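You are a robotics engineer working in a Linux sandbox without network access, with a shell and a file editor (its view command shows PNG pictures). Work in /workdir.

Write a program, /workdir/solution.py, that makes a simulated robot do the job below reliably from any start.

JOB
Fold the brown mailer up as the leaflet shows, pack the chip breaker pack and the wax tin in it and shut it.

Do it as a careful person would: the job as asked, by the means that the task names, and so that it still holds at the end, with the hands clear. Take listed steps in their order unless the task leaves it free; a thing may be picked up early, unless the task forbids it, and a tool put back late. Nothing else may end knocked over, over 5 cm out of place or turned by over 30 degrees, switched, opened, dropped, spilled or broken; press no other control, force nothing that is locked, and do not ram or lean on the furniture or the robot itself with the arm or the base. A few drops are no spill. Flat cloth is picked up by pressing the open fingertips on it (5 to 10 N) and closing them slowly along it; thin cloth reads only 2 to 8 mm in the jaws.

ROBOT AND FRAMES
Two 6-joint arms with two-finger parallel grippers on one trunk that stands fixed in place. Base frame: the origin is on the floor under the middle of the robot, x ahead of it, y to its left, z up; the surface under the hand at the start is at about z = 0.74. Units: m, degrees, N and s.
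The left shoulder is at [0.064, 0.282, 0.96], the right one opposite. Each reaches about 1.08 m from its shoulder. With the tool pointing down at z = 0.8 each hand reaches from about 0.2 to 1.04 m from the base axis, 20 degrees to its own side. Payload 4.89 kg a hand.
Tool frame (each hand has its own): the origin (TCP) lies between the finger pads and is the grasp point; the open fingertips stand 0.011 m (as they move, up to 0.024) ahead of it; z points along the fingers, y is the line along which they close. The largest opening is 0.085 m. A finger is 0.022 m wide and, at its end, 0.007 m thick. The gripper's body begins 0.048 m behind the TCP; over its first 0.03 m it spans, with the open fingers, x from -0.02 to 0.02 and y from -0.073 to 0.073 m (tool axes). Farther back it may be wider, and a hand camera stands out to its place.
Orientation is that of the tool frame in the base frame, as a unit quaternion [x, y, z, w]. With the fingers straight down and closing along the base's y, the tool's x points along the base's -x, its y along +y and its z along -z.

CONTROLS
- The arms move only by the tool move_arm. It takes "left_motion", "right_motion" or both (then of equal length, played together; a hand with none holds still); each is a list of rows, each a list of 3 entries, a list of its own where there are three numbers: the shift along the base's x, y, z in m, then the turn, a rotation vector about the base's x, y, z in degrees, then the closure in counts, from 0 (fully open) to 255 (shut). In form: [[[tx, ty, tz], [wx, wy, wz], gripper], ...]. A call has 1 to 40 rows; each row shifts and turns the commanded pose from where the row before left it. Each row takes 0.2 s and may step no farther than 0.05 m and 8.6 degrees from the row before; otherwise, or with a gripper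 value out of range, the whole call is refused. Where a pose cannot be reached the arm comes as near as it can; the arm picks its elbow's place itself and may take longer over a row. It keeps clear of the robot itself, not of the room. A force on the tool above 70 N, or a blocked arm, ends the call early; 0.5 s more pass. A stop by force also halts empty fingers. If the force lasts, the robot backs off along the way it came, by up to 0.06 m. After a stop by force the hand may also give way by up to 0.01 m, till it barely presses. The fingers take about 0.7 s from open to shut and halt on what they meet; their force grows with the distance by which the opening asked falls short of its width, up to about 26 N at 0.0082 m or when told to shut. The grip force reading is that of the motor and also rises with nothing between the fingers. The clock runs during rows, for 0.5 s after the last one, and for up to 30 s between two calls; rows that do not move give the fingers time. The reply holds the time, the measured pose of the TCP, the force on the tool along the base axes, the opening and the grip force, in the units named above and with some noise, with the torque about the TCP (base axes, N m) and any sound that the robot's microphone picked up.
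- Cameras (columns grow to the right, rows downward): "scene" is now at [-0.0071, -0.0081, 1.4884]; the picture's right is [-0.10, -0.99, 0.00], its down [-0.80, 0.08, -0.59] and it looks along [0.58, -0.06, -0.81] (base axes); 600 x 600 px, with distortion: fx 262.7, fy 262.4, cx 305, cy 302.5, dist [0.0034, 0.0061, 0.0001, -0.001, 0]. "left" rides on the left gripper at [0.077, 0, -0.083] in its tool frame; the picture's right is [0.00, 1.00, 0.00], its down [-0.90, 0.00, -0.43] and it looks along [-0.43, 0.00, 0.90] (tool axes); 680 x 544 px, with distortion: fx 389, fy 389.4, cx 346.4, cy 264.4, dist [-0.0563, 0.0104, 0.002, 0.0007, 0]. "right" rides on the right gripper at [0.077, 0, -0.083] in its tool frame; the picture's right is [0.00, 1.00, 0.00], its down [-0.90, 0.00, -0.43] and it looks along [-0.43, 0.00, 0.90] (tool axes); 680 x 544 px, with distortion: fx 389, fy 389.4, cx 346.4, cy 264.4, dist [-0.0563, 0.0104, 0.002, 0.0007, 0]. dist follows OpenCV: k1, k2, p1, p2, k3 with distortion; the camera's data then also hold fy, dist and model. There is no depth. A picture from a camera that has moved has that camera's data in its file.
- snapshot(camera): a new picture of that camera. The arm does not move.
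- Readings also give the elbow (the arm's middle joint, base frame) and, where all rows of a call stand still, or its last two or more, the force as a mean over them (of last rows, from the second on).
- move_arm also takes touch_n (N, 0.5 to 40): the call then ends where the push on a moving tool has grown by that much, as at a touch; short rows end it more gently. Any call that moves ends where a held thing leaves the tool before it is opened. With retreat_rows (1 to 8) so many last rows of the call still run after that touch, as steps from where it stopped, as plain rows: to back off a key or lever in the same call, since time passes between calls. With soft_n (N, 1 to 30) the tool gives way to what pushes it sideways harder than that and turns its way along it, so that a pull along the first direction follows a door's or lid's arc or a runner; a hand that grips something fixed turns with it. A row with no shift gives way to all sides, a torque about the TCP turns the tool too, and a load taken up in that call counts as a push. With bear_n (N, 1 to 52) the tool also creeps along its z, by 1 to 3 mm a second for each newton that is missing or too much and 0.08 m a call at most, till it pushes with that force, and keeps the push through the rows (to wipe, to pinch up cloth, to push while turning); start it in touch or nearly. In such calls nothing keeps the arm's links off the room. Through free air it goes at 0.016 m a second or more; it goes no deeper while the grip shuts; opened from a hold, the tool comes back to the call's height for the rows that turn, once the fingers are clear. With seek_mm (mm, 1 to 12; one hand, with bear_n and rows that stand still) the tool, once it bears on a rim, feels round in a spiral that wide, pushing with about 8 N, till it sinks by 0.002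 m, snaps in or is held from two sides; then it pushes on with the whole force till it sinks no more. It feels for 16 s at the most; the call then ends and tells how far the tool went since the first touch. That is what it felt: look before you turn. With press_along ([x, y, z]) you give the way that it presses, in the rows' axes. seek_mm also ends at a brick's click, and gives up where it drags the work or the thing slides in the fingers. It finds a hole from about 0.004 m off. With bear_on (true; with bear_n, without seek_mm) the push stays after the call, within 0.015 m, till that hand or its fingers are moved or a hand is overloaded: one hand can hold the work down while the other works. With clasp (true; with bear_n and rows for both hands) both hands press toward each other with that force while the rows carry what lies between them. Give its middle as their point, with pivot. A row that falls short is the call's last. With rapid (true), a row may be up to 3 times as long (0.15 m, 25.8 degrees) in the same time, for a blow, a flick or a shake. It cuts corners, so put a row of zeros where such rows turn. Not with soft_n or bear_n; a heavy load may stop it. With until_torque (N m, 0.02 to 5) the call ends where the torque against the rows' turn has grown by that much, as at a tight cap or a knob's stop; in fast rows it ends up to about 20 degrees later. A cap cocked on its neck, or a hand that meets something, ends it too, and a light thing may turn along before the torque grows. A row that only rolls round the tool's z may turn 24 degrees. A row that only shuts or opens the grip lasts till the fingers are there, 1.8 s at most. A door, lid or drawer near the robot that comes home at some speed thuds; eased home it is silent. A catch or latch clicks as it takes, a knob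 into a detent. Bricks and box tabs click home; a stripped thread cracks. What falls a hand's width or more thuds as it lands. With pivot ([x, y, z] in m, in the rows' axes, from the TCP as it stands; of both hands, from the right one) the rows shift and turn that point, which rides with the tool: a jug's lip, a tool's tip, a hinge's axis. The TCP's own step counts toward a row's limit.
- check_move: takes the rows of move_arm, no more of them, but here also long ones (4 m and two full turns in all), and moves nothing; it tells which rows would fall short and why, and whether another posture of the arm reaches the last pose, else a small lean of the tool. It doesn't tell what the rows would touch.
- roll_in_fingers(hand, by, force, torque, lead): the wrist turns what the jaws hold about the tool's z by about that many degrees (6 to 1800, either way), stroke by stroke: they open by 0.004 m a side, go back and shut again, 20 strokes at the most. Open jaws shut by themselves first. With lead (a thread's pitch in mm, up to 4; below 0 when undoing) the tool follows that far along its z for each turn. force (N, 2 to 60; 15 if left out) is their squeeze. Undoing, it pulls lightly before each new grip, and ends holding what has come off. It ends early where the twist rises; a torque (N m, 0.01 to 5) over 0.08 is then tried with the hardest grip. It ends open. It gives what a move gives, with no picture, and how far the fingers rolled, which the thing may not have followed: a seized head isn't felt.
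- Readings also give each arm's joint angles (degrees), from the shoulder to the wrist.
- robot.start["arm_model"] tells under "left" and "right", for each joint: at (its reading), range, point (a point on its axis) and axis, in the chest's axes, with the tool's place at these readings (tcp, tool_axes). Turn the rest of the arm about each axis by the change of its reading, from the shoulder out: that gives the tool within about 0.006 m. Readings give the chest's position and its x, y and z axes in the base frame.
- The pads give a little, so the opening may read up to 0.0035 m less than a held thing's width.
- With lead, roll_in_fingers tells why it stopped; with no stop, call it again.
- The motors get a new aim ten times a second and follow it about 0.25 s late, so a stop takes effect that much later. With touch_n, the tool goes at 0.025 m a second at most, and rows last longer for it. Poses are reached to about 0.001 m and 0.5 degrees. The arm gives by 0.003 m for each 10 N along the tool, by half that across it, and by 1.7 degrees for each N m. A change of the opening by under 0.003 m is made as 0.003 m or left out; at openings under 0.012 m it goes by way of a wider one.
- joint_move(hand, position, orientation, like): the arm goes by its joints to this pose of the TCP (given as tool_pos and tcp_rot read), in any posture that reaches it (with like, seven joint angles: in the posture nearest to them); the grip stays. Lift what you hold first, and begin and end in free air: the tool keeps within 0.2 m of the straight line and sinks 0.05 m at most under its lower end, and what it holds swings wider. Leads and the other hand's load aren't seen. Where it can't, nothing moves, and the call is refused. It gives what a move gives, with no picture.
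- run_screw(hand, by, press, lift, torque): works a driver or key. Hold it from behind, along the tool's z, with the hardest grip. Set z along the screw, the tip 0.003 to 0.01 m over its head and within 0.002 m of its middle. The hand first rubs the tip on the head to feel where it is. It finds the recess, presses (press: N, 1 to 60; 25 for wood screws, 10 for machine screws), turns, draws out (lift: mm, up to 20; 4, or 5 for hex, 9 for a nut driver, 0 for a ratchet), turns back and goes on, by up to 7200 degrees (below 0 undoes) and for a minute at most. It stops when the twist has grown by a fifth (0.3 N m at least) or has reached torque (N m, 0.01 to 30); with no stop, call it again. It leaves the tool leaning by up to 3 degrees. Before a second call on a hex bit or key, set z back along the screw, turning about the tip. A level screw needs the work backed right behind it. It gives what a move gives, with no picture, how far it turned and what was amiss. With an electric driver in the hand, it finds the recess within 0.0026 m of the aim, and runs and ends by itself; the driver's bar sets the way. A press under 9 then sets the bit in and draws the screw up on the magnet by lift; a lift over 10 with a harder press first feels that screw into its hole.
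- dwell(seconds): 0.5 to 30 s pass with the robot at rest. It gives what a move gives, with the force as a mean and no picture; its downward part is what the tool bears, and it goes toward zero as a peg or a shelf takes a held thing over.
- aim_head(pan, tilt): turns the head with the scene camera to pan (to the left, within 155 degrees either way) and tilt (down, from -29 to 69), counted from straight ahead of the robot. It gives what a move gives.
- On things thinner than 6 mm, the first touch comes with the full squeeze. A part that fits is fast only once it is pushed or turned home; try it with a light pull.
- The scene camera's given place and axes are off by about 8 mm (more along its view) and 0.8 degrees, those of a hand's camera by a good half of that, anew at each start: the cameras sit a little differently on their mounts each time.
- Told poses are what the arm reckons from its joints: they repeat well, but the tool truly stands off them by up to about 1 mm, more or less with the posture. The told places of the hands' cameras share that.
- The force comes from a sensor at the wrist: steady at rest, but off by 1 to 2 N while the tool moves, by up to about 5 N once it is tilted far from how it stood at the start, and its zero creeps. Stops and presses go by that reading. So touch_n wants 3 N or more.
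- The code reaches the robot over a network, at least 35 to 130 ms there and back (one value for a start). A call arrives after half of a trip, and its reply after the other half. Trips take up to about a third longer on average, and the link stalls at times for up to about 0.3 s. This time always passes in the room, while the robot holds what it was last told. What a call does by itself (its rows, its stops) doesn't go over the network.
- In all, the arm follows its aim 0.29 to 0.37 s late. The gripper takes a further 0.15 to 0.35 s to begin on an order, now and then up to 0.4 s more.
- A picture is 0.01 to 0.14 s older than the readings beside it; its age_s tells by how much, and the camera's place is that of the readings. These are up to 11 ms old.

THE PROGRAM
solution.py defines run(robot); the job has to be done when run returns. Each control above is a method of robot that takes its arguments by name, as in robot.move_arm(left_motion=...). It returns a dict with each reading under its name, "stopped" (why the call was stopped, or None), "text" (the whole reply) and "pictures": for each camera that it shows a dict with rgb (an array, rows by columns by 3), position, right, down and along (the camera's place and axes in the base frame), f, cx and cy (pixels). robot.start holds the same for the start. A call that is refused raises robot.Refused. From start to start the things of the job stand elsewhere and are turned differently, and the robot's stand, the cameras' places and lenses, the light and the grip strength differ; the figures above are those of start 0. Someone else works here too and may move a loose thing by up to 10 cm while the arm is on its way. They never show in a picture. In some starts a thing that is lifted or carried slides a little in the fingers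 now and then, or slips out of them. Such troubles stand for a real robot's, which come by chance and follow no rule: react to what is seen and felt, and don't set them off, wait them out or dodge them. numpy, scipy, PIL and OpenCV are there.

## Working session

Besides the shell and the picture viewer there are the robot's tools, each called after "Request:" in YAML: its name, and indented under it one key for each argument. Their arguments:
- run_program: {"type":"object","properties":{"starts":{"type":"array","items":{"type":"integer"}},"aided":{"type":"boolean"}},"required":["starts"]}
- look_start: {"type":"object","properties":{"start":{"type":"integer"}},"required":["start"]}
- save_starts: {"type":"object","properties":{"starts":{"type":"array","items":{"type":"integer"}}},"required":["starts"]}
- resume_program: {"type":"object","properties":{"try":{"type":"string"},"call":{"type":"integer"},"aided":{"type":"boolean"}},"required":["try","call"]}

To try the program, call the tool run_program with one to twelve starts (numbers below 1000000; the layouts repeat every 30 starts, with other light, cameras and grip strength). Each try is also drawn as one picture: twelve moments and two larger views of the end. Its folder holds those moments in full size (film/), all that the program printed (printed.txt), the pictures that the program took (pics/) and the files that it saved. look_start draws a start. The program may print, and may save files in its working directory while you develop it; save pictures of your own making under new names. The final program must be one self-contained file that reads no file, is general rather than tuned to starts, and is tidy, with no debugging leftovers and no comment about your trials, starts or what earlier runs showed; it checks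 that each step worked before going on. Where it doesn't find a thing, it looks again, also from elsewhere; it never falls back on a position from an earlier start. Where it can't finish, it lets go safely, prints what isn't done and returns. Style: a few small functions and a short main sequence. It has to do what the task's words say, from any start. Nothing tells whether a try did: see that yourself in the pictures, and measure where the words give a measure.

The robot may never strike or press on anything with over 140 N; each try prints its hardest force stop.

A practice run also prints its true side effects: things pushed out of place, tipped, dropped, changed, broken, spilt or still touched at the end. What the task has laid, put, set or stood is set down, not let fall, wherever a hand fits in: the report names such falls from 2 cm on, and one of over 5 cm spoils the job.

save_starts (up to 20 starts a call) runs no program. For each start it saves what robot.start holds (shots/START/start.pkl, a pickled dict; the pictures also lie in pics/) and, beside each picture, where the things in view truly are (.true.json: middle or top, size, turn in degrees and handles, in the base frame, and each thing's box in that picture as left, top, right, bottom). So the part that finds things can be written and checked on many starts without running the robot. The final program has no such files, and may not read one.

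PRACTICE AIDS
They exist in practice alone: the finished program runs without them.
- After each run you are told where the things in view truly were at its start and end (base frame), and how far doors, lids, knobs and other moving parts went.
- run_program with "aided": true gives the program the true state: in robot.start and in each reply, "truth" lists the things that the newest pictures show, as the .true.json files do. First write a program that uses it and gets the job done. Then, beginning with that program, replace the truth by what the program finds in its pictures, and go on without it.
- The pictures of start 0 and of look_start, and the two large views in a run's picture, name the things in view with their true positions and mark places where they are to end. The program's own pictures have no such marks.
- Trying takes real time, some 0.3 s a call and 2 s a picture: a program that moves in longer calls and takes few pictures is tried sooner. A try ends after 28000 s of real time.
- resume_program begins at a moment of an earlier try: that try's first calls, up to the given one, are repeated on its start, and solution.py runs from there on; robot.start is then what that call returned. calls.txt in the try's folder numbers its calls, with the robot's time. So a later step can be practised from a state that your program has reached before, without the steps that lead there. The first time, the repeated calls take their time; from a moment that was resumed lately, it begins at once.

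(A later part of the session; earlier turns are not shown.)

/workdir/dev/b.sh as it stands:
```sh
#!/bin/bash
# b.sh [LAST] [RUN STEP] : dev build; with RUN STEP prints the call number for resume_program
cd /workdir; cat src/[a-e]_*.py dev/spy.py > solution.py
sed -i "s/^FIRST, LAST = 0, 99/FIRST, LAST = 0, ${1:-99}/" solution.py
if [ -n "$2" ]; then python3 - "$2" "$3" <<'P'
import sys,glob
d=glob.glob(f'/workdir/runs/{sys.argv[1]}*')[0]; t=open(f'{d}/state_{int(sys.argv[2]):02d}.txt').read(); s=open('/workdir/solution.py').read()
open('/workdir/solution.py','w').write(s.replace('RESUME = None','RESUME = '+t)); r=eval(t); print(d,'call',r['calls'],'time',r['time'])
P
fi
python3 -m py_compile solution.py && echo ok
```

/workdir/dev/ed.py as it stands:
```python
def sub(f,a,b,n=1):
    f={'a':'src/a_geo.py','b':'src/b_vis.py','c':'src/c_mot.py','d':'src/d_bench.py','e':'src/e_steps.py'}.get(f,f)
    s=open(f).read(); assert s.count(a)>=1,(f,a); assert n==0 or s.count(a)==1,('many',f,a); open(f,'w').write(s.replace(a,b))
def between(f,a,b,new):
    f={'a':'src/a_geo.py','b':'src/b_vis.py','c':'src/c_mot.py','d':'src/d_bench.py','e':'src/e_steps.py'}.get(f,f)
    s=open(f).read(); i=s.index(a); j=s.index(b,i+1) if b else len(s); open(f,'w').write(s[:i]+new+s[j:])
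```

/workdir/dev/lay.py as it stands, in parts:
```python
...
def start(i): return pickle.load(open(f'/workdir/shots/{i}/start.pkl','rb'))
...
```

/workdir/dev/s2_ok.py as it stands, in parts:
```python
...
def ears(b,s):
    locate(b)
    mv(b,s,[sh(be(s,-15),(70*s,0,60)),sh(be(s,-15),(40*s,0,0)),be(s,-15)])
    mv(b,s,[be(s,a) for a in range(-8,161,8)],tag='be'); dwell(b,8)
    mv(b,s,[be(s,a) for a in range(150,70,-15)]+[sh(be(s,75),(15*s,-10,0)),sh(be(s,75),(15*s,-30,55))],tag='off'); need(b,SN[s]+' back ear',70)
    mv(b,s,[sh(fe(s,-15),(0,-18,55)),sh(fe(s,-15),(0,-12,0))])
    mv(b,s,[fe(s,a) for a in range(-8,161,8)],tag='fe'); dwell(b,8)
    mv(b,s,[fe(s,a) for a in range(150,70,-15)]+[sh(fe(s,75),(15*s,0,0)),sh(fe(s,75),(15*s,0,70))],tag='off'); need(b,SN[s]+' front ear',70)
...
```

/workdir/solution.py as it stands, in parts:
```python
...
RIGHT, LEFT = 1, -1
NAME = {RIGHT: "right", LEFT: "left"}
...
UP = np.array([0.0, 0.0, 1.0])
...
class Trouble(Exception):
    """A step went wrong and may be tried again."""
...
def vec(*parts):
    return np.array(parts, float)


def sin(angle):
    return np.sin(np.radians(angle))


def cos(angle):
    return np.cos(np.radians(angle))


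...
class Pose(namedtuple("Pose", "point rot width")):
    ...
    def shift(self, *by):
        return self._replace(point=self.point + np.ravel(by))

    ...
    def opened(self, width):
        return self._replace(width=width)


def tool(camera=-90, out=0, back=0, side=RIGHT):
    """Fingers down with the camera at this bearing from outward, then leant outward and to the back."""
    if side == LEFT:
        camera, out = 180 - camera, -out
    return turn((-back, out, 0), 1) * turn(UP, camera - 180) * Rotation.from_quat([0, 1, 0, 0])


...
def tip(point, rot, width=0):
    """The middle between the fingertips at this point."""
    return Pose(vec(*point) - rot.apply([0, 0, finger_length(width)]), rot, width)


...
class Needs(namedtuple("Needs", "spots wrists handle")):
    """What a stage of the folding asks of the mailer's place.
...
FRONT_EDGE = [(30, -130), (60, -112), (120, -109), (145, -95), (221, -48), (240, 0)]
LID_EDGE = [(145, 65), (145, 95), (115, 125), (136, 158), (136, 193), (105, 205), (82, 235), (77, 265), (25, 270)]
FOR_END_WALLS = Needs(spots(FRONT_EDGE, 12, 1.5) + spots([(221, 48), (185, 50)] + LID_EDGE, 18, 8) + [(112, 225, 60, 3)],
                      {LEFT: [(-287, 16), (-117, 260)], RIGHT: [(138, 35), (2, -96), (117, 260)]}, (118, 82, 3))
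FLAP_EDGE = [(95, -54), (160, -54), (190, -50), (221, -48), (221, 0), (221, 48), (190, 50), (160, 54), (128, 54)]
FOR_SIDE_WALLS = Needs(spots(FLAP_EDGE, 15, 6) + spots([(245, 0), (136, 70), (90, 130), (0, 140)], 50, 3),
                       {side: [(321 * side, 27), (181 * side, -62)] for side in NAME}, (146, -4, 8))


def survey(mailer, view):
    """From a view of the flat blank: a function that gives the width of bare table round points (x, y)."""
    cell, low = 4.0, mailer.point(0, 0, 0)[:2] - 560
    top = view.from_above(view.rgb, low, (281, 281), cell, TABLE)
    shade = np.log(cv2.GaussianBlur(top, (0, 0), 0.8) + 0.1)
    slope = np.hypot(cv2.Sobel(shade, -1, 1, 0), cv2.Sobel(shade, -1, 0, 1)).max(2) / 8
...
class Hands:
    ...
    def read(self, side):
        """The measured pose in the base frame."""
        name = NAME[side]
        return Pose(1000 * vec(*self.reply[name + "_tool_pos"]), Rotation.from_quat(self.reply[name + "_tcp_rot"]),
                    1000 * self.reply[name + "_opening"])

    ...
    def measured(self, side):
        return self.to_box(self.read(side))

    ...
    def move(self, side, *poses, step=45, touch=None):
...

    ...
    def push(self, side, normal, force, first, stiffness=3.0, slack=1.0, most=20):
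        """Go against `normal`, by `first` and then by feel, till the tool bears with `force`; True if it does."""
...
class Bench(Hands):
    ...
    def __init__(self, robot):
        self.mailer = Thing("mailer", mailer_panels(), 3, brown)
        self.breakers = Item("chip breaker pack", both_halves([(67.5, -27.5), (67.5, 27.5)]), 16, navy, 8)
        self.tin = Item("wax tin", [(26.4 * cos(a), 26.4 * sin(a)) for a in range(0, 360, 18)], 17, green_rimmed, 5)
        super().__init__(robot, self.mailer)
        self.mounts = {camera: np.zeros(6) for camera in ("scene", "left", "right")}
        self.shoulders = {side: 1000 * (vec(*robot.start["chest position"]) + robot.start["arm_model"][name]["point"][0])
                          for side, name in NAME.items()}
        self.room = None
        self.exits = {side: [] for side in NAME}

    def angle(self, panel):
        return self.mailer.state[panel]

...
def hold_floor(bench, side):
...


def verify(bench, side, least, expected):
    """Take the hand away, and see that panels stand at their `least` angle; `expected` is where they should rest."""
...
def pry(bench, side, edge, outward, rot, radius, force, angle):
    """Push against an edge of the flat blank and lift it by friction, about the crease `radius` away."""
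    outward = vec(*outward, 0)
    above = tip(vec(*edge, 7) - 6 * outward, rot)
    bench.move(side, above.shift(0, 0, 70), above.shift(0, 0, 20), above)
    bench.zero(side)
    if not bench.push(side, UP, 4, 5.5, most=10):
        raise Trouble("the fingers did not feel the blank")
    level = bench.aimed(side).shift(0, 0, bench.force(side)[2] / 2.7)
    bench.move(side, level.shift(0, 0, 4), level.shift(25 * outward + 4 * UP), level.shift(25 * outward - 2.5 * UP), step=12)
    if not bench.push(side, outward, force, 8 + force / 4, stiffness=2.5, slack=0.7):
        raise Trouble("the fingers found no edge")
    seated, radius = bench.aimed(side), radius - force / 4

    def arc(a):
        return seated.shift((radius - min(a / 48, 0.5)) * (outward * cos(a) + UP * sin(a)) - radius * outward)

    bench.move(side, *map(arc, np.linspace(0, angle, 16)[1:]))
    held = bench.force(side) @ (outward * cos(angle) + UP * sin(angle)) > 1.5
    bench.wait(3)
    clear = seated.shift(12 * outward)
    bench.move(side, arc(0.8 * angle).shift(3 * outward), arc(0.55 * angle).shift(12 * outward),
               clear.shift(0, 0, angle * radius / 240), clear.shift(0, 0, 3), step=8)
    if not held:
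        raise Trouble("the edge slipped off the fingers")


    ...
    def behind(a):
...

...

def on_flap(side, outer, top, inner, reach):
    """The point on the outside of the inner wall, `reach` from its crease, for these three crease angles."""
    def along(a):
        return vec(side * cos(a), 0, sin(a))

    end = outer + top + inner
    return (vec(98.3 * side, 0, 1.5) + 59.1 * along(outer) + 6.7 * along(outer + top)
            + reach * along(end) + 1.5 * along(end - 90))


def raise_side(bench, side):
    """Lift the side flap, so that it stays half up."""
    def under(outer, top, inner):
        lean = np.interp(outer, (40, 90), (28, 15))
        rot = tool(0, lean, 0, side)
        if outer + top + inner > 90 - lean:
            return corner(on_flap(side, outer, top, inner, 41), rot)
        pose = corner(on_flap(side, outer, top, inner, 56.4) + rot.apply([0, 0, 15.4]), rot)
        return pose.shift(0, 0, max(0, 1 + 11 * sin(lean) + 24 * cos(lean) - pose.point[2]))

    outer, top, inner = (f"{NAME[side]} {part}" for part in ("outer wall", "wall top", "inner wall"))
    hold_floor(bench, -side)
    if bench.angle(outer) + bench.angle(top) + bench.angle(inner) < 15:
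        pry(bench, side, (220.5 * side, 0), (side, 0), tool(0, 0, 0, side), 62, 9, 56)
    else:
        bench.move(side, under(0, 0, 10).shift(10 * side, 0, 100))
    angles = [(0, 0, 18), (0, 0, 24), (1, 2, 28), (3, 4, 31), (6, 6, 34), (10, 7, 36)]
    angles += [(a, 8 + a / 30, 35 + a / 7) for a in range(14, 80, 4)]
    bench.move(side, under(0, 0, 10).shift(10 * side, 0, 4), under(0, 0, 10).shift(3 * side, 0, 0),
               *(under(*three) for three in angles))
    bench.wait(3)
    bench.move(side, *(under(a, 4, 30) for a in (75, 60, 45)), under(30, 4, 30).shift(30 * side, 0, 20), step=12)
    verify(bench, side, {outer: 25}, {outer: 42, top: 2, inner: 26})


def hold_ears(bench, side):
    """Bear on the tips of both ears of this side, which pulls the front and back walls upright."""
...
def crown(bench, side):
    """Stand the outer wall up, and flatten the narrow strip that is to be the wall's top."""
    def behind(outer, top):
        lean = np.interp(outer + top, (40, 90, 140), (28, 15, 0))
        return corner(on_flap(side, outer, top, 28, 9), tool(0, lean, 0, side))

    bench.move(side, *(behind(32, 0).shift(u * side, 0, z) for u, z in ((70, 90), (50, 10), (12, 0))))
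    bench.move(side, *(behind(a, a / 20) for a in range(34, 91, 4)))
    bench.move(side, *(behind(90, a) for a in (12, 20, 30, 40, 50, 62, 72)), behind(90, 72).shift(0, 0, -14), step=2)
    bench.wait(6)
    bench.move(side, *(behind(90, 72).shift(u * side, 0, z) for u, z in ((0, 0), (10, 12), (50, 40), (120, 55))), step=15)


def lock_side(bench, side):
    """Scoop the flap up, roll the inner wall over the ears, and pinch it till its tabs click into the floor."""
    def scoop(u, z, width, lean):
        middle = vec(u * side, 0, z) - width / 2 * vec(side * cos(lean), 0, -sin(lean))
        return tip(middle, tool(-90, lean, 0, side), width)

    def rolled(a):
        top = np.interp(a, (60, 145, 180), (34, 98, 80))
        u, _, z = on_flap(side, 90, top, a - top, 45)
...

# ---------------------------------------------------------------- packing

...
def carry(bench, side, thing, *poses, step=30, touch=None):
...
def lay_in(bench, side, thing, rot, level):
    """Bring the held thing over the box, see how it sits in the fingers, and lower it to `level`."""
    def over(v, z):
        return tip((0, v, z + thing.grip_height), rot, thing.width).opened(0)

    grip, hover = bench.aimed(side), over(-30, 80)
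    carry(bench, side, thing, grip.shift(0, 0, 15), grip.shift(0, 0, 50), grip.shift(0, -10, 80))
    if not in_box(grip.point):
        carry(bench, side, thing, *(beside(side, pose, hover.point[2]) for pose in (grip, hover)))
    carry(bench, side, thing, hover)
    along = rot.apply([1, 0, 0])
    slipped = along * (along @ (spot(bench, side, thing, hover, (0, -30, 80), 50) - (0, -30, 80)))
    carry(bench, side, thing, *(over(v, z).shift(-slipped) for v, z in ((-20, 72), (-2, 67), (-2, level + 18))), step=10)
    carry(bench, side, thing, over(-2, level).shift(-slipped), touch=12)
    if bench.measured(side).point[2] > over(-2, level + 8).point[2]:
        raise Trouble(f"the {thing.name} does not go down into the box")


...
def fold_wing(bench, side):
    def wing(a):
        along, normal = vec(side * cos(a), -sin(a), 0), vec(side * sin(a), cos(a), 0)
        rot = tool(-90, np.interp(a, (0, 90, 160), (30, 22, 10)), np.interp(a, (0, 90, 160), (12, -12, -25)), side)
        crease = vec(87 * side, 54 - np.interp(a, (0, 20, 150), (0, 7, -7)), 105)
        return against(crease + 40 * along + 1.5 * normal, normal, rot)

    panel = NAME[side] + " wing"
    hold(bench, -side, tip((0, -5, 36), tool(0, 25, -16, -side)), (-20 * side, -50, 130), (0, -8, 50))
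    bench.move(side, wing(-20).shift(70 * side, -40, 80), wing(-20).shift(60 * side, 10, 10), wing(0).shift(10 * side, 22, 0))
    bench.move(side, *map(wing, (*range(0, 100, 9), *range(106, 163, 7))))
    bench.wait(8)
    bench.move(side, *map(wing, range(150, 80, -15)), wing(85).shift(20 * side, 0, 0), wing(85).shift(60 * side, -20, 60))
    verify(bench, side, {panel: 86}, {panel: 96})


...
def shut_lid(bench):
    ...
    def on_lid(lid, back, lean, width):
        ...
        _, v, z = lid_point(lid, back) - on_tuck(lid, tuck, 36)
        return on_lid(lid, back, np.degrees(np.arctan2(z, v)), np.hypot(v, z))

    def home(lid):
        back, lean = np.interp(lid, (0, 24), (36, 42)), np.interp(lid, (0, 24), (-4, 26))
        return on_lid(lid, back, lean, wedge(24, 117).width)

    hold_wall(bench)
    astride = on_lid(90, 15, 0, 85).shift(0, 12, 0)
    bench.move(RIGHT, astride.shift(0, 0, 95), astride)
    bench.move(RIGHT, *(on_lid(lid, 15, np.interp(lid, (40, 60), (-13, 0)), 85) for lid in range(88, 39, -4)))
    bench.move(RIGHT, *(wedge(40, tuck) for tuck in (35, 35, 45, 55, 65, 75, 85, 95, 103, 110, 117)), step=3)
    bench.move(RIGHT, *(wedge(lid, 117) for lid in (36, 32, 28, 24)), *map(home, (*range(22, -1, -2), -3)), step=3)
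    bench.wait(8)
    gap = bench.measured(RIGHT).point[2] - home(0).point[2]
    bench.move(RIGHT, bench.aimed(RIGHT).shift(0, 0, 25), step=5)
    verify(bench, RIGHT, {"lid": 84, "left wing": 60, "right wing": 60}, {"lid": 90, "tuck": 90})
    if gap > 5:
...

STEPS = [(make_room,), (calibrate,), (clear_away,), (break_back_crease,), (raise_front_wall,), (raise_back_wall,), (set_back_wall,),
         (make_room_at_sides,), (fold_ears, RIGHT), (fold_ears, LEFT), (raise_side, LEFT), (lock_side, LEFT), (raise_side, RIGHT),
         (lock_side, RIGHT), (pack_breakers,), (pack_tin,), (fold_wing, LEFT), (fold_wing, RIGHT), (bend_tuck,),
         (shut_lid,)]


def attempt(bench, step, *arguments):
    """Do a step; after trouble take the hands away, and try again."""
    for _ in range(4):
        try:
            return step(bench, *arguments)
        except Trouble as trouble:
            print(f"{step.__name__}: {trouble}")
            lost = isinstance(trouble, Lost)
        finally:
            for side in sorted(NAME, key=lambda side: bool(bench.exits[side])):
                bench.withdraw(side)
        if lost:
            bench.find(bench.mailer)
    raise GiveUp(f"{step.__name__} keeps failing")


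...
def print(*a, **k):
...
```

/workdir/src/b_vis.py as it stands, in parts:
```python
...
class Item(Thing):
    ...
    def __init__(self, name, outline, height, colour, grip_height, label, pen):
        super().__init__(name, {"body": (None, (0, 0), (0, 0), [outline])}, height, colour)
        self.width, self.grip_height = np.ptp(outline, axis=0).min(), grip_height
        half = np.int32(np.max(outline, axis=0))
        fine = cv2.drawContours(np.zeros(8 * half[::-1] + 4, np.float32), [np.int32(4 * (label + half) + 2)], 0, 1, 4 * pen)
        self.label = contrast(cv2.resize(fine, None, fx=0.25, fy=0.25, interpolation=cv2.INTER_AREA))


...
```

```bash
cd /workdir; python3 - <<'P'
exec(open('/workdir/dev/ed.py').read())
sub('b','''        fine = cv2.drawContours(np.zeros(8 * half[::-1] + 4, np.float32), [np.int32(4 * (label + half) + 2)], 0, 1, 4 * pen)
''','''        fine = np.zeros(8 * half[::-1] + 4, np.float32)
        cv2.drawContours(fine, [np.int32(4 * (label + half) + 2)], 0, 1, 4 * pen)
''')
sub('b','''FOR_END_WALLS = Needs(spots(FRONT_EDGE, 12, 1.5) + spots([(221, 48), (185, 50)] + LID_EDGE, 18, 8) + [(112, 225, 60, 3)],
                      {LEFT: [(-287, 16), (-117, 260)], RIGHT: [(138, 35), (2, -96), (117, 260)]}, (118, 82, 3))
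FLAP_EDGE = [(95, -54), (160, -54), (190, -50), (221, -48), (221, 0), (221, 48), (190, 50), (160, 54), (128, 54)]
FOR_SIDE_WALLS = Needs(spots(FLAP_EDGE, 15, 6) + spots([(245, 0), (136, 70), (90, 130), (0, 140)], 50, 3),
                       {side: [(321 * side, 27), (181 * side, -62)] for side in NAME}, (146, -4, 8))
''','''FLAP_EDGE = [(95, -54), (160, -54), (190, -50), (221, -48), (221, 0), (221, 48), (190, 50), (160, 54), (128, 54)]
FOR_END_WALLS = Needs(
    spots=spots(FRONT_EDGE, 12, 1.5) + spots([(221, 48), (185, 50)] + LID_EDGE, 18, 8) + [(112, 225, 60, 3)],
    wrists={LEFT: [(-287, 16), (-117, 260)], RIGHT: [(138, 35), (2, -96), (117, 260)]},
    handle=(118, 82, 3))
FOR_SIDE_WALLS = Needs(
    spots=spots(FLAP_EDGE, 15, 6) + spots([(245, 0), (136, 70), (90, 130), (0, 140)], 50, 3),
    wrists={side: [(321 * side, 27), (181 * side, -62)] for side in NAME},
    handle=(146, -4, 8))
''')
sub('d','''        self.shoulders = {side: 1000 * (vec(*robot.start["chest position"]) + robot.start["arm_model"][name]["point"][0])
                          for side, name in NAME.items()}
''','''        chest, arms = vec(*robot.start["chest position"]), robot.start["arm_model"]
        self.shoulders = {side: 1000 * (chest + arms[name]["point"][0]) for side, name in NAME.items()}
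''')
sub('e','''    bench.move(side, level.shift(0, 0, 4), level.shift(25 * outward + 4 * UP), level.shift(25 * outward - 2.5 * UP), step=12)
''','''    outside = level.shift(25 * outward)
    bench.move(side, level.shift(0, 0, 4), outside.shift(0, 0, 4), outside.shift(0, 0, -2.5), step=12)
''')
sub('e','''    bench.move(side, *(behind(90, 72).shift(u * side, 0, z) for u, z in ((0, 0), (10, 12), (50, 40), (120, 55))), step=15)
''','''    away = ((0, 0), (10, 12), (50, 40), (120, 55))
    bench.move(side, *(behind(90, 72).shift(u * side, 0, z) for u, z in away), step=15)
''')
between('e','def lock_side(','# ---------------------------------------------------------------- packing','''def roll_in(bench, side):
    """Scoop the flap up between the open fingers, and roll the inner wall over the ears."""
    def scoop(u, z, width, lean):
        middle = vec(u * side, 0, z) - width / 2 * vec(side * cos(lean), 0, -sin(lean))
        return tip(middle, tool(-90, lean, 0, side), width)

    def rolled(a):
        top = np.interp(a, (60, 145, 180), (34, 98, 80))
        u, _, z = on_flap(side, 90, top, a - top, 45)
        low = min(z, np.interp(a, (60, 112), (50, 42)))
        across, up = 100.3 - u * side, z - low
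        return scoop(100.3, low, np.hypot(across, up), np.degrees(np.arctan2(up, across)))

    rise = [scoop(100.3 + 48 * cos(a), 1.5 + 48 * sin(a), 85, 55) for a in range(45, 91, 9)]
    bench.move(side, scoop(215, 130, 85, 40), scoop(200, 70, 85, 48), scoop(195, 36, 85, 50))
    bench.move(side, scoop(150, 35, 85, 55), *rise, *(scoop(100.3, 50, gap, 55) for gap in (76, 68, 60, 60)), step=10)
    bench.move(side, *map(rolled, range(60, 151, 10)), astride(side, 91, 22, -10, 33), astride(side, 92, 22, -10, 28),
               step=4)


def astride(side, u, z, lean=0, width=0):
    """One finger on either face of a side wall."""
    return tip((u * side, 0, z), tool(-90, lean, 0, side), width)


def latch(bench, side):
    """Pinch the doubled wall and drag it down till its tabs click into the floor; gives how thick it then is."""
    bench.move(side, *[astride(side, 93, 22.5, -10)] * 4,
               *(astride(side, 95 + lean / 5, 22.5, lean) for lean in (-8, -7, -5, -4, -2, 0)))
    bench.push(side, UP, 52, 14, slack=4, most=24)
    slid = bench.measured(side)
    width = 36 if slid.width < 12 else 70
    bench.move(side, slid.opened(0))
    bench.move(side, slid.opened(width))
    bench.move(side, astride(side, 95, 77).opened(width))
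    return slid.width


def lock_side(bench, side):
    """Fold this side's flap into a double wall that holds the ears and locks into the floor."""
    outer, top, inner = flap(side)
    if bench.angle(flap(-side)[0]) < 80:
        hold_ears(bench, -side)
    else:
        hold_floor(bench, -side)
    crown(bench, side)
    roll_in(bench, side)
    thickness = latch(bench, side)
    if 6 < thickness < 12:
        bench.move(side, *[astride(side, 95, 75)] * 2)
        bench.move(side, astride(side, 95, 64), astride(side, 95, 51), step=4)
        bench.move(side, astride(side, 95, 75))
    verify(bench, side, {outer: 82}, {outer: 90, top: 92, inner: 87})
    if not 6 < thickness < 12:
        raise Trouble(f"the {NAME[side]} wall is {thickness:.0f} mm thick")
    for panel in ("front wall", "back wall", NAME[side] + " front ear", NAME[side] + " back ear"):
        bench.mailer.state[panel] = 90


''')
sub('e','''    outer, top, inner = (f"{NAME[side]} {part}" for part in ("outer wall", "wall top", "inner wall"))
    hold_floor(bench, -side)''','''    outer, top, inner = flap(side)
    hold_floor(bench, -side)''')
sub('e','''def on_flap(side''','''def flap(side):
    return [f"{NAME[side]} {part}" for part in ("outer wall", "wall top", "inner wall")]


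def on_flap(side''')
sub('e','''    carry(bench, side, thing, *(over(v, z).shift(-slipped) for v, z in ((-20, 72), (-2, 67), (-2, level + 18))), step=10)
''','''    way = ((-20, 72), (-2, 67), (-2, level + 18))
    carry(bench, side, thing, *(over(v, z).shift(-slipped) for v, z in way), step=10)
''')
sub('e','''    bench.move(side, wing(-20).shift(70 * side, -40, 80), wing(-20).shift(60 * side, 10, 10), wing(0).shift(10 * side, 22, 0))
''','''    bench.move(side, wing(-20).shift(70 * side, -40, 80), wing(-20).shift(60 * side, 10, 10),
               wing(0).shift(10 * side, 22, 0))
''')
sub('e','''    bench.move(side, *map(wing, range(150, 80, -15)), wing(85).shift(20 * side, 0, 0), wing(85).shift(60 * side, -20, 60))
''','''    bench.move(side, *map(wing, range(150, 80, -15)), wing(85).shift(20 * side, 0, 0),
               wing(85).shift(60 * side, -20, 60))
''')
sub('e','''    astride = on_lid(90, 15, 0, 85).shift(0, 12, 0)
    bench.move(RIGHT, astride.shift(0, 0, 95), astride)''','''    wide = on_lid(90, 15, 0, 85).shift(0, 12, 0)
    bench.move(RIGHT, wide.shift(0, 0, 95), wide)''')
between('e','STEPS = [','def attempt','''STEPS = [(make_room,), (calibrate,), (clear_away,),
         (break_back_crease,), (raise_front_wall,), (raise_back_wall,), (set_back_wall,),
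         (make_room_at_sides,), (fold_ears, RIGHT), (fold_ears, LEFT),
         (raise_side, LEFT), (lock_side, LEFT), (raise_side, RIGHT), (lock_side, RIGHT),
         (pack_breakers,), (pack_tin,),
         (fold_wing, LEFT), (fold_wing, RIGHT), (bend_tuck,), (shut_lid,)]


''')
P
cat > dev/mk2.sh <<'P'
#!/bin/bash
# final build
cd /workdir; python3 - <<'Q'
import glob,re
s='\n\n\n'.join(open(f).read().strip('\n') for f in sorted(glob.glob('src/[a-e]_*.py')))+'\n'
open('solution.py','w').write(re.sub(r'\n{4,}','\n\n\n',s))
Q
python3 -m py_compile solution.py && echo ok; awk 'length>120{print FNR": "length}' solution.py; wc -l solution.py
P
dev/mk2.sh; python3 -m pyflakes solution.py 2>&1 | head; grep -n "astride" solution.py | head -20; dev/b.sh
```

```text
ok
1307 solution.py
python3.13: No module named pyflakes
994:    bench.move(side, *map(rolled, range(60, 151, 10)), astride(side, 91, 22, -10, 33), astride(side, 92, 22, -10, 28),
998:def astride(side, u, z, lean=0, width=0):
1005:    bench.move(side, *[astride(side, 93, 22.5, -10)] * 4,
1006:               *(astride(side, 95 + lean / 5, 22.5, lean) for lean in (-8, -7, -5, -4, -2, 0)))
1012:    bench.move(side, astride(side, 95, 77).opened(width))
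1027:        bench.move(side, *[astride(side, 95, 75)] * 2)
1028:        bench.move(side, astride(side, 95, 64), astride(side, 95, 51), step=4)
1029:        bench.move(side, astride(side, 95, 75))
ok
```

```bash
cd /workdir; cat > dev/names.py <<'P'
import dis,builtins,types,sys,re
src=open('/workdir/solution.py').read(); g={}; code=compile(src,'solution.py','exec')
import os; os.chdir('/tmp'); exec(code,g); used=set()
def walk(c):
    for i in dis.get_instructions(c):
        if i.opname in('LOAD_GLOBAL','LOAD_NAME'):
            used.add(i.argval)
            if i.opname=='LOAD_GLOBAL' and i.argval not in g and not hasattr(builtins,i.argval): print('undefined',i.argval,c.co_name)
    for k in c.co_consts:
        if isinstance(k,types.CodeType): walk(k)
walk(code); print('unused',[n for n in g if n not in used and not n.startswith('__')])
P
dev/mk2.sh; python3 dev/names.py; dev/b.sh
```

```text
ok
1307 solution.py
unused ['run']
ok
```

Request:
run_program:
  starts: [4,18,2,3,6,7,8,10,12,13]
  aided: true

```text
start 4: the program ran to its end; ended at 905 s after 409 calls; force stops 0; side effects: none; picture: runs/049_start4/film.png
truly, at the start (base frame, m): brown mailer middle [0.357, 0.01, 0.741], turned -108.0 degrees; chip breaker pack middle [0.507, 0.306, 0.748], turned 119.0 degrees; brown mailer inside top [0.361, 0.009, 0.743], turned -108.0 degrees; wax tin middle [0.394, -0.211, 0.748], turned 60.0 degrees; short lattice strip middle [0.453, 0.407, 0.75], turned -2.0 degrees; mailer leaflet middle [0.736, -0.025, 0.873], turned -83.0 degrees; brown mailer right lid wing middle [0.481, -0.144, 0.741], turned to 0.0 degrees (shut 90.0, open 0.0); short lattice strip middle [0.457, 0.453, 0.75], turned -1.0 degrees; brown mailer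 tuck flap middle [0.588, -0.065, 0.741], turned to -0.0 degrees (shut 90.0, open 0.0); brown mailer lid middle [0.514, -0.041, 0.741], turned to -0.0 degrees (shut 90.0, open 0.0); brown mailer left inner wall middle [0.417, 0.194, 0.741], turned to 0.0 degrees (shut 90.0, open 0.0); short lattice strip middle [0.461, 0.499, 0.75], turned 0.0 degrees; brown mailer right back ear middle [0.398, -0.128, 0.741], turned to 0.0 degrees (shut 90.0, open 0.0); brown mailer back wall middle [0.436, -0.016, 0.741], turned to -0.0 degrees (shut 90.0, open 0.0); brown mailer left lid wing middle [0.548, 0.062, 0.741], turned to 0.0 degrees (shut 90.0, open 0.0); brown mailer left back ear middle [0.472, 0.098, 0.741], turned to 0.0 degrees (shut 90.0, open 0.0)
truly, at the end (base frame, m): brown mailer middle [0.412, -0.005, 0.741], turned -92.0 degrees; chip breaker pack middle [0.413, -0.007, 0.751], turned 88.0 degrees; brown mailer inside top [0.416, -0.005, 0.743], turned -92.0 degrees; wax tin middle [0.416, -0.003, 0.767], turned 61.0 degrees; brown mailer left wall top middle [0.416, 0.091, 0.8], turned to 90.6 degrees (shut 90.0, open 0.0); brown mailer right wall top middle [0.409, -0.1, 0.8], turned to 92.4 degrees (shut 90.0, open 0.0); brown mailer left lid wing middle [0.416, 0.08, 0.778], turned to 97.1 degrees (shut 90.0, open 0.0); brown mailer right lid wing middle [0.41, -0.088, 0.778], turned to 98.7 degrees (shut 90.0, open 0.0); brown mailer left outer wall middle [0.416, 0.094, 0.771], turned to 89.5 degrees (shut 90.0, open 0.0); brown mailer right outer wall middle [0.409, -0.103, 0.771], turned to 89.5 degrees (shut 90.0, open 0.0); brown mailer left inner wall middle [0.416, 0.087, 0.771], turned to 88.7 degrees (shut 90.0, open 0.0); brown mailer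 right inner wall middle [0.409, -0.096, 0.771], turned to 86.9 degrees (shut 90.0, open 0.0); brown mailer right back ear middle [0.438, -0.101, 0.769], turned to 89.5 degrees (shut 90.0, open 0.0); brown mailer right front ear middle [0.378, -0.099, 0.77], turned to 89.5 degrees (shut 90.0, open 0.0); brown mailer lid middle [0.413, -0.005, 0.799], turned to 90.3 degrees (shut 90.0, open 0.0); brown mailer back wall middle [0.466, -0.007, 0.771], turned to 91.2 degrees (shut 90.0, open 0.0)
truly, parts that move: brown mailer right lid wing turns from 90 (shut) to 0 (open) degrees: 0 at the start, -1.5 to 166.2 on the way, 98.7 at the end; brown mailer tuck flap turns from 90 (shut) to 0 (open) degrees: -0 at the start, -0 to 113.1 on the way, 89.3 at the end; brown mailer lid turns from 90 (shut) to 0 (open) degrees: -0 at the start, -8.7 to 90.3 on the way, 90.3 at the end; brown mailer left inner wall turns from 90 (shut) to 0 (open) degrees: 0 at the start, 0 to 115.4 on the way, 88.7 at the end; brown mailer right back ear turns from 90 (shut) to 0 (open) degrees: 0 at the start, -1.1 to 154.2 on the way, 89.5 at the end; brown mailer back wall turns from 90 (shut) to 0 (open) degrees: -0 at the start, -0 to 135.1 on the way, 91.2 at the end; brown mailer left lid wing turns from 90 (shut) to 0 (open) degrees: 0 at the start, 0 to 163.6 on the way, 97.1 at the end; brown mailer left back ear turns from 90 (shut) to 0 (open) degrees: 0 at the start, -1.1 to 153.5 on the way, 90.3 at the end
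The mailer is folded, packed and shut.

start 18: the program ran to its end; ended at 950 s after 403 calls; force stops 0; side effects: none; picture: runs/049_start18/film.png
truly, at the start (base frame, m): brown mailer middle [0.344, 0.088, 0.741], turned -52.0 degrees; chip breaker pack middle [0.548, 0.366, 0.748], turned 17.0 degrees; brown mailer inside top [0.348, 0.09, 0.743], turned -52.0 degrees; wax tin middle [0.484, -0.181, 0.748], turned 163.0 degrees; brown mailer right inner wall middle [0.462, -0.066, 0.741], turned to 0.0 degrees (shut 90.0, open 0.0); brown mailer right wall top middle [0.442, -0.04, 0.741], turned to 0.0 degrees (shut 90.0, open 0.0); brown mailer right back ear middle [0.482, 0.044, 0.741], turned to 0.0 degrees (shut 90.0, open 0.0); mailer leaflet middle [0.755, 0.072, 0.873], turned -90.0 degrees; brown mailer right outer wall middle [0.422, -0.014, 0.741], turned to -0.0 degrees (shut 90.0, open 0.0); short lattice strip middle [0.453, 0.507, 0.75], turned -2.0 degrees; brown mailer right lid wing middle [0.542, 0.103, 0.741], turned to 0.0 degrees (shut 90.0, open 0.0); brown mailer tuck flap middle [0.538, 0.236, 0.741], turned to -0.0 degrees (shut 90.0, open 0.0); short lattice strip middle [0.457, 0.553, 0.75], turned -1.0 degrees; brown mailer right front ear middle [0.351, -0.057, 0.741], turned to -0.0 degrees (shut 90.0, open 0.0); brown mailer left lid wing middle [0.41, 0.275, 0.741], turned to 0.0 degrees (shut 90.0, open 0.0); short lattice strip middle [0.461, 0.599, 0.75], turned 0.0 degrees
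truly, at the end (base frame, m): brown mailer middle [0.415, 0.053, 0.741], turned -98.0 degrees; chip breaker pack middle [0.415, 0.052, 0.751], turned -98.0 degrees; brown mailer inside top [0.419, 0.053, 0.743], turned -98.0 degrees; wax tin middle [0.419, 0.056, 0.767], turned 163.0 degrees; brown mailer right wall top middle [0.403, -0.041, 0.8], turned to 92.5 degrees (shut 90.0, open 0.0); brown mailer left wall top middle [0.428, 0.147, 0.8], turned to 90.9 degrees (shut 90.0, open 0.0); brown mailer right outer wall middle [0.402, -0.045, 0.771], turned to 89.5 degrees (shut 90.0, open 0.0); brown mailer right lid wing middle [0.405, -0.03, 0.777], turned to 98.4 degrees (shut 90.0, open 0.0); brown mailer left outer wall middle [0.428, 0.151, 0.771], turned to 89.5 degrees (shut 90.0, open 0.0); brown mailer left lid wing middle [0.427, 0.137, 0.777], turned to 96.4 degrees (shut 90.0, open 0.0); brown mailer right inner wall middle [0.403, -0.038, 0.771], turned to 86.8 degrees (shut 90.0, open 0.0); brown mailer right back ear middle [0.432, -0.045, 0.769], turned to 89.5 degrees (shut 90.0, open 0.0); brown mailer left inner wall middle [0.427, 0.144, 0.771], turned to 88.4 degrees (shut 90.0, open 0.0); brown mailer right front ear middle [0.372, -0.037, 0.77], turned to 89.5 degrees (shut 90.0, open 0.0); brown mailer lid middle [0.416, 0.053, 0.798], turned to 91.2 degrees (shut 90.0, open 0.0); brown mailer back wall middle [0.468, 0.046, 0.771], turned to 91.2 degrees (shut 90.0, open 0.0)
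truly, parts that move: brown mailer right inner wall turns from 90 (shut) to 0 (open) degrees: 0 at the start, -0.1 to 113.1 on the way, 86.8 at the end; brown mailer right wall top turns from 90 (shut) to 0 (open) degrees: 0 at the start, 0 to 98.3 on the way, 92.5 at the end; brown mailer right back ear turns from 90 (shut) to 0 (open) degrees: 0 at the start, -1.2 to 155.5 on the way, 89.5 at the end; brown mailer right outer wall turns from 90 (shut) to 0 (open) degrees: -0 at the start, -0.1 to 90.5 on the way, 89.5 at the end; brown mailer right lid wing turns from 90 (shut) to 0 (open) degrees: 0 at the start, -1.3 to 165.6 on the way, 98.4 at the end; brown mailer tuck flap turns from 90 (shut) to 0 (open) degrees: -0 at the start, -0 to 113.1 on the way, 88.3 at the end; brown mailer right front ear turns from 90 (shut) to 0 (open) degrees: -0 at the start, -0.2 to 156.9 on the way, 89.5 at the end; brown mailer left lid wing turns from 90 (shut) to 0 (open) degrees: 0 at the start, 0 to 162.5 on the way, 96.4 at the end
The mailer is folded, packed and shut.

start 2: the program ran to its end; ended at 896 s after 403 calls; force stops 0; side effects: none; picture: runs/049_start2/film.png
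truly, at the start (base frame, m): brown mailer middle [0.395, -0.014, 0.741], turned -65.0 degrees; chip breaker pack middle [0.578, 0.264, 0.748], turned 26.0 degrees; brown mailer inside top [0.398, -0.012, 0.743], turned -65.0 degrees; wax tin middle [0.567, -0.251, 0.748], turned -120.0 degrees; brown mailer left lid wing middle [0.499, 0.155, 0.741], turned to 0.0 degrees (shut 90.0, open 0.0); ball of twine middle [0.855, -0.26, 0.775], turned -90.0 degrees; brown mailer right inner wall middle [0.476, -0.189, 0.741], turned to 0.0 degrees (shut 90.0, open 0.0); brown mailer left back ear middle [0.419, 0.128, 0.741], turned to 0.0 degrees (shut 90.0, open 0.0); brown mailer right wall top middle [0.463, -0.16, 0.741], turned to 0.0 degrees (shut 90.0, open 0.0); brown mailer right back ear middle [0.519, -0.087, 0.741], turned to 0.0 degrees (shut 90.0, open 0.0); brown mailer tuck flap middle [0.616, 0.089, 0.741], turned to -0.0 degrees (shut 90.0, open 0.0); brown mailer lid middle [0.545, 0.056, 0.741], turned to -0.0 degrees (shut 90.0, open 0.0); brown mailer right lid wing middle [0.591, -0.042, 0.741], turned to 0.0 degrees (shut 90.0, open 0.0); brown mailer right outer wall middle [0.449, -0.13, 0.741], turned to -0.0 degrees (shut 90.0, open 0.0); brown mailer back wall middle [0.471, 0.021, 0.741], turned to -0.0 degrees (shut 90.0, open 0.0); brown mailer left wall top middle [0.327, 0.132, 0.741], turned to 0.0 degrees (shut 90.0, open 0.0)
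truly, at the end (base frame, m): brown mailer middle [0.421, -0.015, 0.741], turned -83.0 degrees; chip breaker pack middle [0.423, -0.018, 0.751], turned -84.0 degrees; brown mailer inside top [0.425, -0.015, 0.743], turned -83.0 degrees; wax tin middle [0.425, -0.012, 0.767], turned -120.0 degrees; brown mailer right wall top middle [0.433, -0.11, 0.8], turned to 93.4 degrees (shut 90.0, open 0.0); brown mailer left wall top middle [0.409, 0.079, 0.801], turned to 90.3 degrees (shut 90.0, open 0.0); brown mailer right outer wall middle [0.433, -0.113, 0.771], turned to 89.5 degrees (shut 90.0, open 0.0); brown mailer right lid wing middle [0.432, -0.098, 0.777], turned to 98.7 degrees (shut 90.0, open 0.0); brown mailer left outer wall middle [0.409, 0.083, 0.771], turned to 89.5 degrees (shut 90.0, open 0.0); brown mailer left lid wing middle [0.411, 0.068, 0.777], turned to 98.0 degrees (shut 90.0, open 0.0); brown mailer right inner wall middle [0.432, -0.106, 0.771], turned to 85.9 degrees (shut 90.0, open 0.0); brown mailer right back ear middle [0.462, -0.106, 0.769], turned to 89.5 degrees (shut 90.0, open 0.0); brown mailer left inner wall middle [0.41, 0.076, 0.771], turned to 89.0 degrees (shut 90.0, open 0.0); brown mailer right front ear middle [0.402, -0.113, 0.77], turned to 89.5 degrees (shut 90.0, open 0.0); brown mailer lid middle [0.421, -0.015, 0.798], turned to 91.2 degrees (shut 90.0, open 0.0); brown mailer back wall middle [0.474, -0.009, 0.771], turned to 91.2 degrees (shut 90.0, open 0.0)
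truly, parts that move: brown mailer left lid wing turns from 90 (shut) to 0 (open) degrees: 0 at the start, 0 to 164.9 on the way, 98 at the end; brown mailer right inner wall turns from 90 (shut) to 0 (open) degrees: 0 at the start, -0.1 to 110.3 on the way, 85.9 at the end; brown mailer left back ear turns from 90 (shut) to 0 (open) degrees: 0 at the start, -1.1 to 153.8 on the way, 90.6 at the end; brown mailer right wall top turns from 90 (shut) to 0 (open) degrees: 0 at the start, -0.1 to 98.4 on the way, 93.4 at the end; brown mailer right back ear turns from 90 (shut) to 0 (open) degrees: 0 at the start, -1.1 to 154.3 on the way, 89.5 at the end; brown mailer tuck flap turns from 90 (shut) to 0 (open) degrees: -0 at the start, -0 to 114.4 on the way, 88.3 at the end; brown mailer lid turns from 90 (shut) to 0 (open) degrees: -0 at the start, -8.2 to 91.2 on the way, 91.2 at the end; brown mailer right lid wing turns from 90 (shut) to 0 (open) degrees: 0 at the start, -0.9 to 166.5 on the way, 98.7 at the end
pack_breakers: the chip breaker pack is not well held
The mailer is folded, packed and shut.

start 3: the program ran to its end; ended at 276 s after 132 calls; force stops 0; side effects: none; picture: runs/049_start3/film.png
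truly, at the start (base frame, m): brown mailer middle [0.436, -0.09, 0.741], turned -101.0 degrees; chip breaker pack middle [0.534, 0.267, 0.748], turned 114.0 degrees; brown mailer inside top [0.439, -0.09, 0.743], turned -101.0 degrees; wax tin middle [0.569, -0.322, 0.748], turned -61.0 degrees; brown mailer left inner wall middle [0.472, 0.1, 0.741], turned to 0.0 degrees (shut 90.0, open 0.0); ball of twine middle [0.855, -0.31, 0.775], turned -90.0 degrees; brown mailer left wall top middle [0.466, 0.068, 0.741], turned to 0.0 degrees (shut 90.0, open 0.0); brown mailer left outer wall middle [0.459, 0.036, 0.741], turned to -0.0 degrees (shut 90.0, open 0.0); brown mailer left back ear middle [0.538, 0.012, 0.741], turned to 0.0 degrees (shut 90.0, open 0.0); brown mailer left lid wing middle [0.619, -0.014, 0.741], turned to 0.0 degrees (shut 90.0, open 0.0); brown mailer right lid wing middle [0.578, -0.227, 0.741], turned to 0.0 degrees (shut 90.0, open 0.0); brown mailer left front ear middle [0.377, 0.042, 0.741], turned to -0.0 degrees (shut 90.0, open 0.0); mailer leaflet middle [0.816, 0.059, 0.873], turned -93.0 degrees; brown mailer tuck flap middle [0.675, -0.135, 0.741], turned to -0.0 degrees (shut 90.0, open 0.0); brown mailer right back ear middle [0.494, -0.222, 0.741], turned to 0.0 degrees (shut 90.0, open 0.0); brown mailer back wall middle [0.518, -0.105, 0.741], turned to -0.0 degrees (shut 90.0, open 0.0)
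truly, at the end (base frame, m): brown mailer middle [0.441, -0.106, 0.747], turned -99.0 degrees; chip breaker pack middle [0.534, 0.267, 0.748], turned 114.0 degrees; brown mailer inside top [0.445, -0.106, 0.748], turned -99.0 degrees; wax tin middle [0.569, -0.322, 0.748], turned -61.0 degrees; brown mailer left front ear middle [0.403, 0.02, 0.781], turned to -0.1 degrees (shut 90.0, open 0.0); brown mailer right front ear middle [0.366, -0.214, 0.781], turned to -0.2 degrees (shut 90.0, open 0.0); brown mailer left inner wall middle [0.471, 0.085, 0.747], turned to -0.0 degrees (shut 90.0, open 0.0); brown mailer right inner wall middle [0.411, -0.296, 0.747], turned to -0.0 degrees (shut 90.0, open 0.0); brown mailer left wall top middle [0.466, 0.053, 0.747], turned to -0.0 degrees (shut 90.0, open 0.0); brown mailer right wall top middle [0.416, -0.264, 0.747], turned to -0.0 degrees (shut 90.0, open 0.0); brown mailer left outer wall middle [0.461, 0.021, 0.747], turned to 0.0 degrees (shut 90.0, open 0.0); brown mailer right outer wall middle [0.421, -0.232, 0.747], turned to 0.1 degrees (shut 90.0, open 0.0); brown mailer right back ear middle [0.503, -0.235, 0.743], turned to 0.2 degrees (shut 90.0, open 0.0); brown mailer left back ear middle [0.54, -0.001, 0.743], turned to 0.1 degrees (shut 90.0, open 0.0); brown mailer front wall middle [0.385, -0.097, 0.782], turned to 78.1 degrees (shut 90.0, open 0.0); brown mailer right lid wing middle [0.588, -0.239, 0.743], turned to -0.2 degrees (shut 90.0, open 0.0)
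truly, parts that move: brown mailer left inner wall turns from 90 (shut) to 0 (open) degrees: 0 at the start, 0 to 0 on the way, -0 at the end; brown mailer left wall top turns from 90 (shut) to 0 (open) degrees: 0 at the start, 0 to 0 on the way, -0 at the end; brown mailer left outer wall turns from 90 (shut) to 0 (open) degrees: -0 at the start, -0 to 1.1 on the way, 0 at the end; brown mailer left back ear turns from 90 (shut) to 0 (open) degrees: 0 at the start, 0 to 0.1 on the way, 0.1 at the end; brown mailer left lid wing turns from 90 (shut) to 0 (open) degrees: 0 at the start, 0 to 0.2 on the way, 0.2 at the end; brown mailer right lid wing turns from 90 (shut) to 0 (open) degrees: 0 at the start, -0.2 to 0.3 on the way, -0.2 at the end; brown mailer left front ear turns from 90 (shut) to 0 (open) degrees: -0 at the start, -0.2 to -0 on the way, -0.1 at the end; brown mailer tuck flap turns from 90 (shut) to 0 (open) degrees: -0 at the start, -0.6 to -0 on the way, -0.6 at the end
raise_back_wall: the back wall stands at only 5 degrees
raise_back_wall: the back wall stands at only 5 degrees
raise_back_wall: the back wall stands at only 5 degrees
raise_back_wall: the back wall stands at only 5 degrees
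Stopped: raise_back_wall keeps failing. Not done: raise_back_wall, set_back_wall, make_room_at_sides, fold_ears, fold_ears, raise_side, lock_side, raise_side, lock_side, pack_breakers, pack_tin, fold_wing, fold_wing, bend_tuck, shut_lid

start 6: the program ran to its end; ended at 874 s after 383 calls; force stops 0; side effects: none; picture: runs/049_start6/film.png
truly, at the start (base frame, m): brown mailer middle [0.466, 0.053, 0.741], turned -73.0 degrees; chip breaker pack middle [0.61, 0.39, 0.748], turned -33.0 degrees; brown mailer inside top [0.469, 0.054, 0.743], turned -73.0 degrees; wax tin middle [0.526, -0.252, 0.748], turned -170.0 degrees; brown mailer left inner wall middle [0.411, 0.238, 0.741], turned to 0.0 degrees (shut 90.0, open 0.0); brown mailer left back ear middle [0.511, 0.19, 0.741], turned to 0.0 degrees (shut 90.0, open 0.0); brown mailer left lid wing middle [0.594, 0.205, 0.741], turned to 0.0 degrees (shut 90.0, open 0.0); brown mailer left wall top middle [0.42, 0.207, 0.741], turned to 0.0 degrees (shut 90.0, open 0.0); short lattice strip middle [0.553, 0.507, 0.75], turned -2.0 degrees; brown mailer left outer wall middle [0.429, 0.176, 0.741], turned to -0.0 degrees (shut 90.0, open 0.0); walnut brace middle [0.398, 0.507, 0.75], turned 2.0 degrees; short lattice strip middle [0.557, 0.553, 0.75], turned -1.0 degrees; brown mailer right inner wall middle [0.521, -0.132, 0.741], turned to 0.0 degrees (shut 90.0, open 0.0); ball of twine middle [0.905, -0.26, 0.775], turned -90.0 degrees; walnut brace middle [0.395, 0.553, 0.75], turned 1.0 degrees; brown mailer left front ear middle [0.353, 0.144, 0.741], turned to -0.0 degrees (shut 90.0, open 0.0)
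truly, at the end (base frame, m): brown mailer middle [0.484, 0.05, 0.741], turned -85.0 degrees; chip breaker pack middle [0.486, 0.048, 0.751], turned -85.0 degrees; brown mailer inside top [0.488, 0.05, 0.743], turned -85.0 degrees; wax tin middle [0.487, 0.052, 0.767], turned -169.0 degrees; brown mailer right wall top middle [0.491, -0.045, 0.8], turned to 92.3 degrees (shut 90.0, open 0.0); brown mailer left wall top middle [0.476, 0.145, 0.801], turned to 90.0 degrees (shut 90.0, open 0.0); brown mailer right outer wall middle [0.491, -0.049, 0.771], turned to 89.5 degrees (shut 90.0, open 0.0); brown mailer right lid wing middle [0.491, -0.034, 0.777], turned to 97.6 degrees (shut 90.0, open 0.0); brown mailer left outer wall middle [0.476, 0.148, 0.771], turned to 89.5 degrees (shut 90.0, open 0.0); brown mailer left lid wing middle [0.477, 0.134, 0.777], turned to 97.4 degrees (shut 90.0, open 0.0); brown mailer right inner wall middle [0.491, -0.041, 0.771], turned to 87.0 degrees (shut 90.0, open 0.0); brown mailer right back ear middle [0.521, -0.043, 0.769], turned to 89.5 degrees (shut 90.0, open 0.0); brown mailer left inner wall middle [0.476, 0.141, 0.772], turned to 89.3 degrees (shut 90.0, open 0.0); brown mailer right front ear middle [0.461, -0.048, 0.77], turned to 89.5 degrees (shut 90.0, open 0.0); brown mailer lid middle [0.484, 0.05, 0.798], turned to 91.2 degrees (shut 90.0, open 0.0); brown mailer back wall middle [0.537, 0.054, 0.771], turned to 91.2 degrees (shut 90.0, open 0.0)
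truly, parts that move: brown mailer left inner wall turns from 90 (shut) to 0 (open) degrees: 0 at the start, 0 to 111.2 on the way, 89.3 at the end; brown mailer left back ear turns from 90 (shut) to 0 (open) degrees: 0 at the start, -1 to 153.5 on the way, 90.2 at the end; brown mailer left lid wing turns from 90 (shut) to 0 (open) degrees: 0 at the start, 0 to 164 on the way, 97.4 at the end; brown mailer left wall top turns from 90 (shut) to 0 (open) degrees: 0 at the start, 0 to 96.6 on the way, 90 at the end; brown mailer left outer wall turns from 90 (shut) to 0 (open) degrees: -0 at the start, -0.2 to 90.5 on the way, 89.5 at the end; brown mailer right inner wall turns from 90 (shut) to 0 (open) degrees: 0 at the start, -0.1 to 118.9 on the way, 87 at the end; brown mailer left front ear turns from 90 (shut) to 0 (open) degrees: -0 at the start, -0.2 to 157.2 on the way, 91 at the end; brown mailer right wall top turns from 90 (shut) to 0 (open) degrees: 0 at the start, 0 to 94.9 on the way, 92.3 at the end
The mailer is folded, packed and shut.

start 7: the program ran to its end; ended at 280 s after 127 calls; force stops 0; side effects: none; picture: runs/049_start7/film.png
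truly, at the start (base frame, m): brown mailer middle [0.371, -0.017, 0.742], turned -100.0 degrees; chip breaker pack middle [0.455, 0.295, 0.748], turned -64.0 degrees; brown mailer inside top [0.375, -0.018, 0.743], turned -100.0 degrees; wax tin middle [0.527, -0.272, 0.748], turned -101.0 degrees; brown mailer right lid wing middle [0.517, -0.152, 0.742], turned to 0.0 degrees (shut 90.0, open 0.0); brown mailer right back ear middle [0.433, -0.148, 0.741], turned to 0.0 degrees (shut 90.0, open 0.0); mailer leaflet middle [0.742, 0.043, 0.873], turned -91.0 degrees; brown mailer lid middle [0.535, -0.045, 0.742], turned to 0.0 degrees (shut 90.0, open 0.0); brown mailer tuck flap middle [0.612, -0.058, 0.742], turned to -0.0 degrees (shut 90.0, open 0.0); brown mailer right wall top middle [0.345, -0.176, 0.742], turned to -0.0 degrees (shut 90.0, open 0.0); brown mailer right outer wall middle [0.35, -0.144, 0.742], turned to -0.0 degrees (shut 90.0, open 0.0); brown mailer right inner wall middle [0.339, -0.208, 0.742], turned to -0.0 degrees (shut 90.0, open 0.0); brown mailer back wall middle [0.454, -0.031, 0.741], turned to 0.0 degrees (shut 90.0, open 0.0); brown mailer left lid wing middle [0.553, 0.062, 0.742], turned to 0.0 degrees (shut 90.0, open 0.0); brown mailer left inner wall middle [0.403, 0.173, 0.741], turned to -0.0 degrees (shut 90.0, open 0.0); brown mailer left back ear middle [0.472, 0.086, 0.741], turned to 0.0 degrees (shut 90.0, open 0.0)
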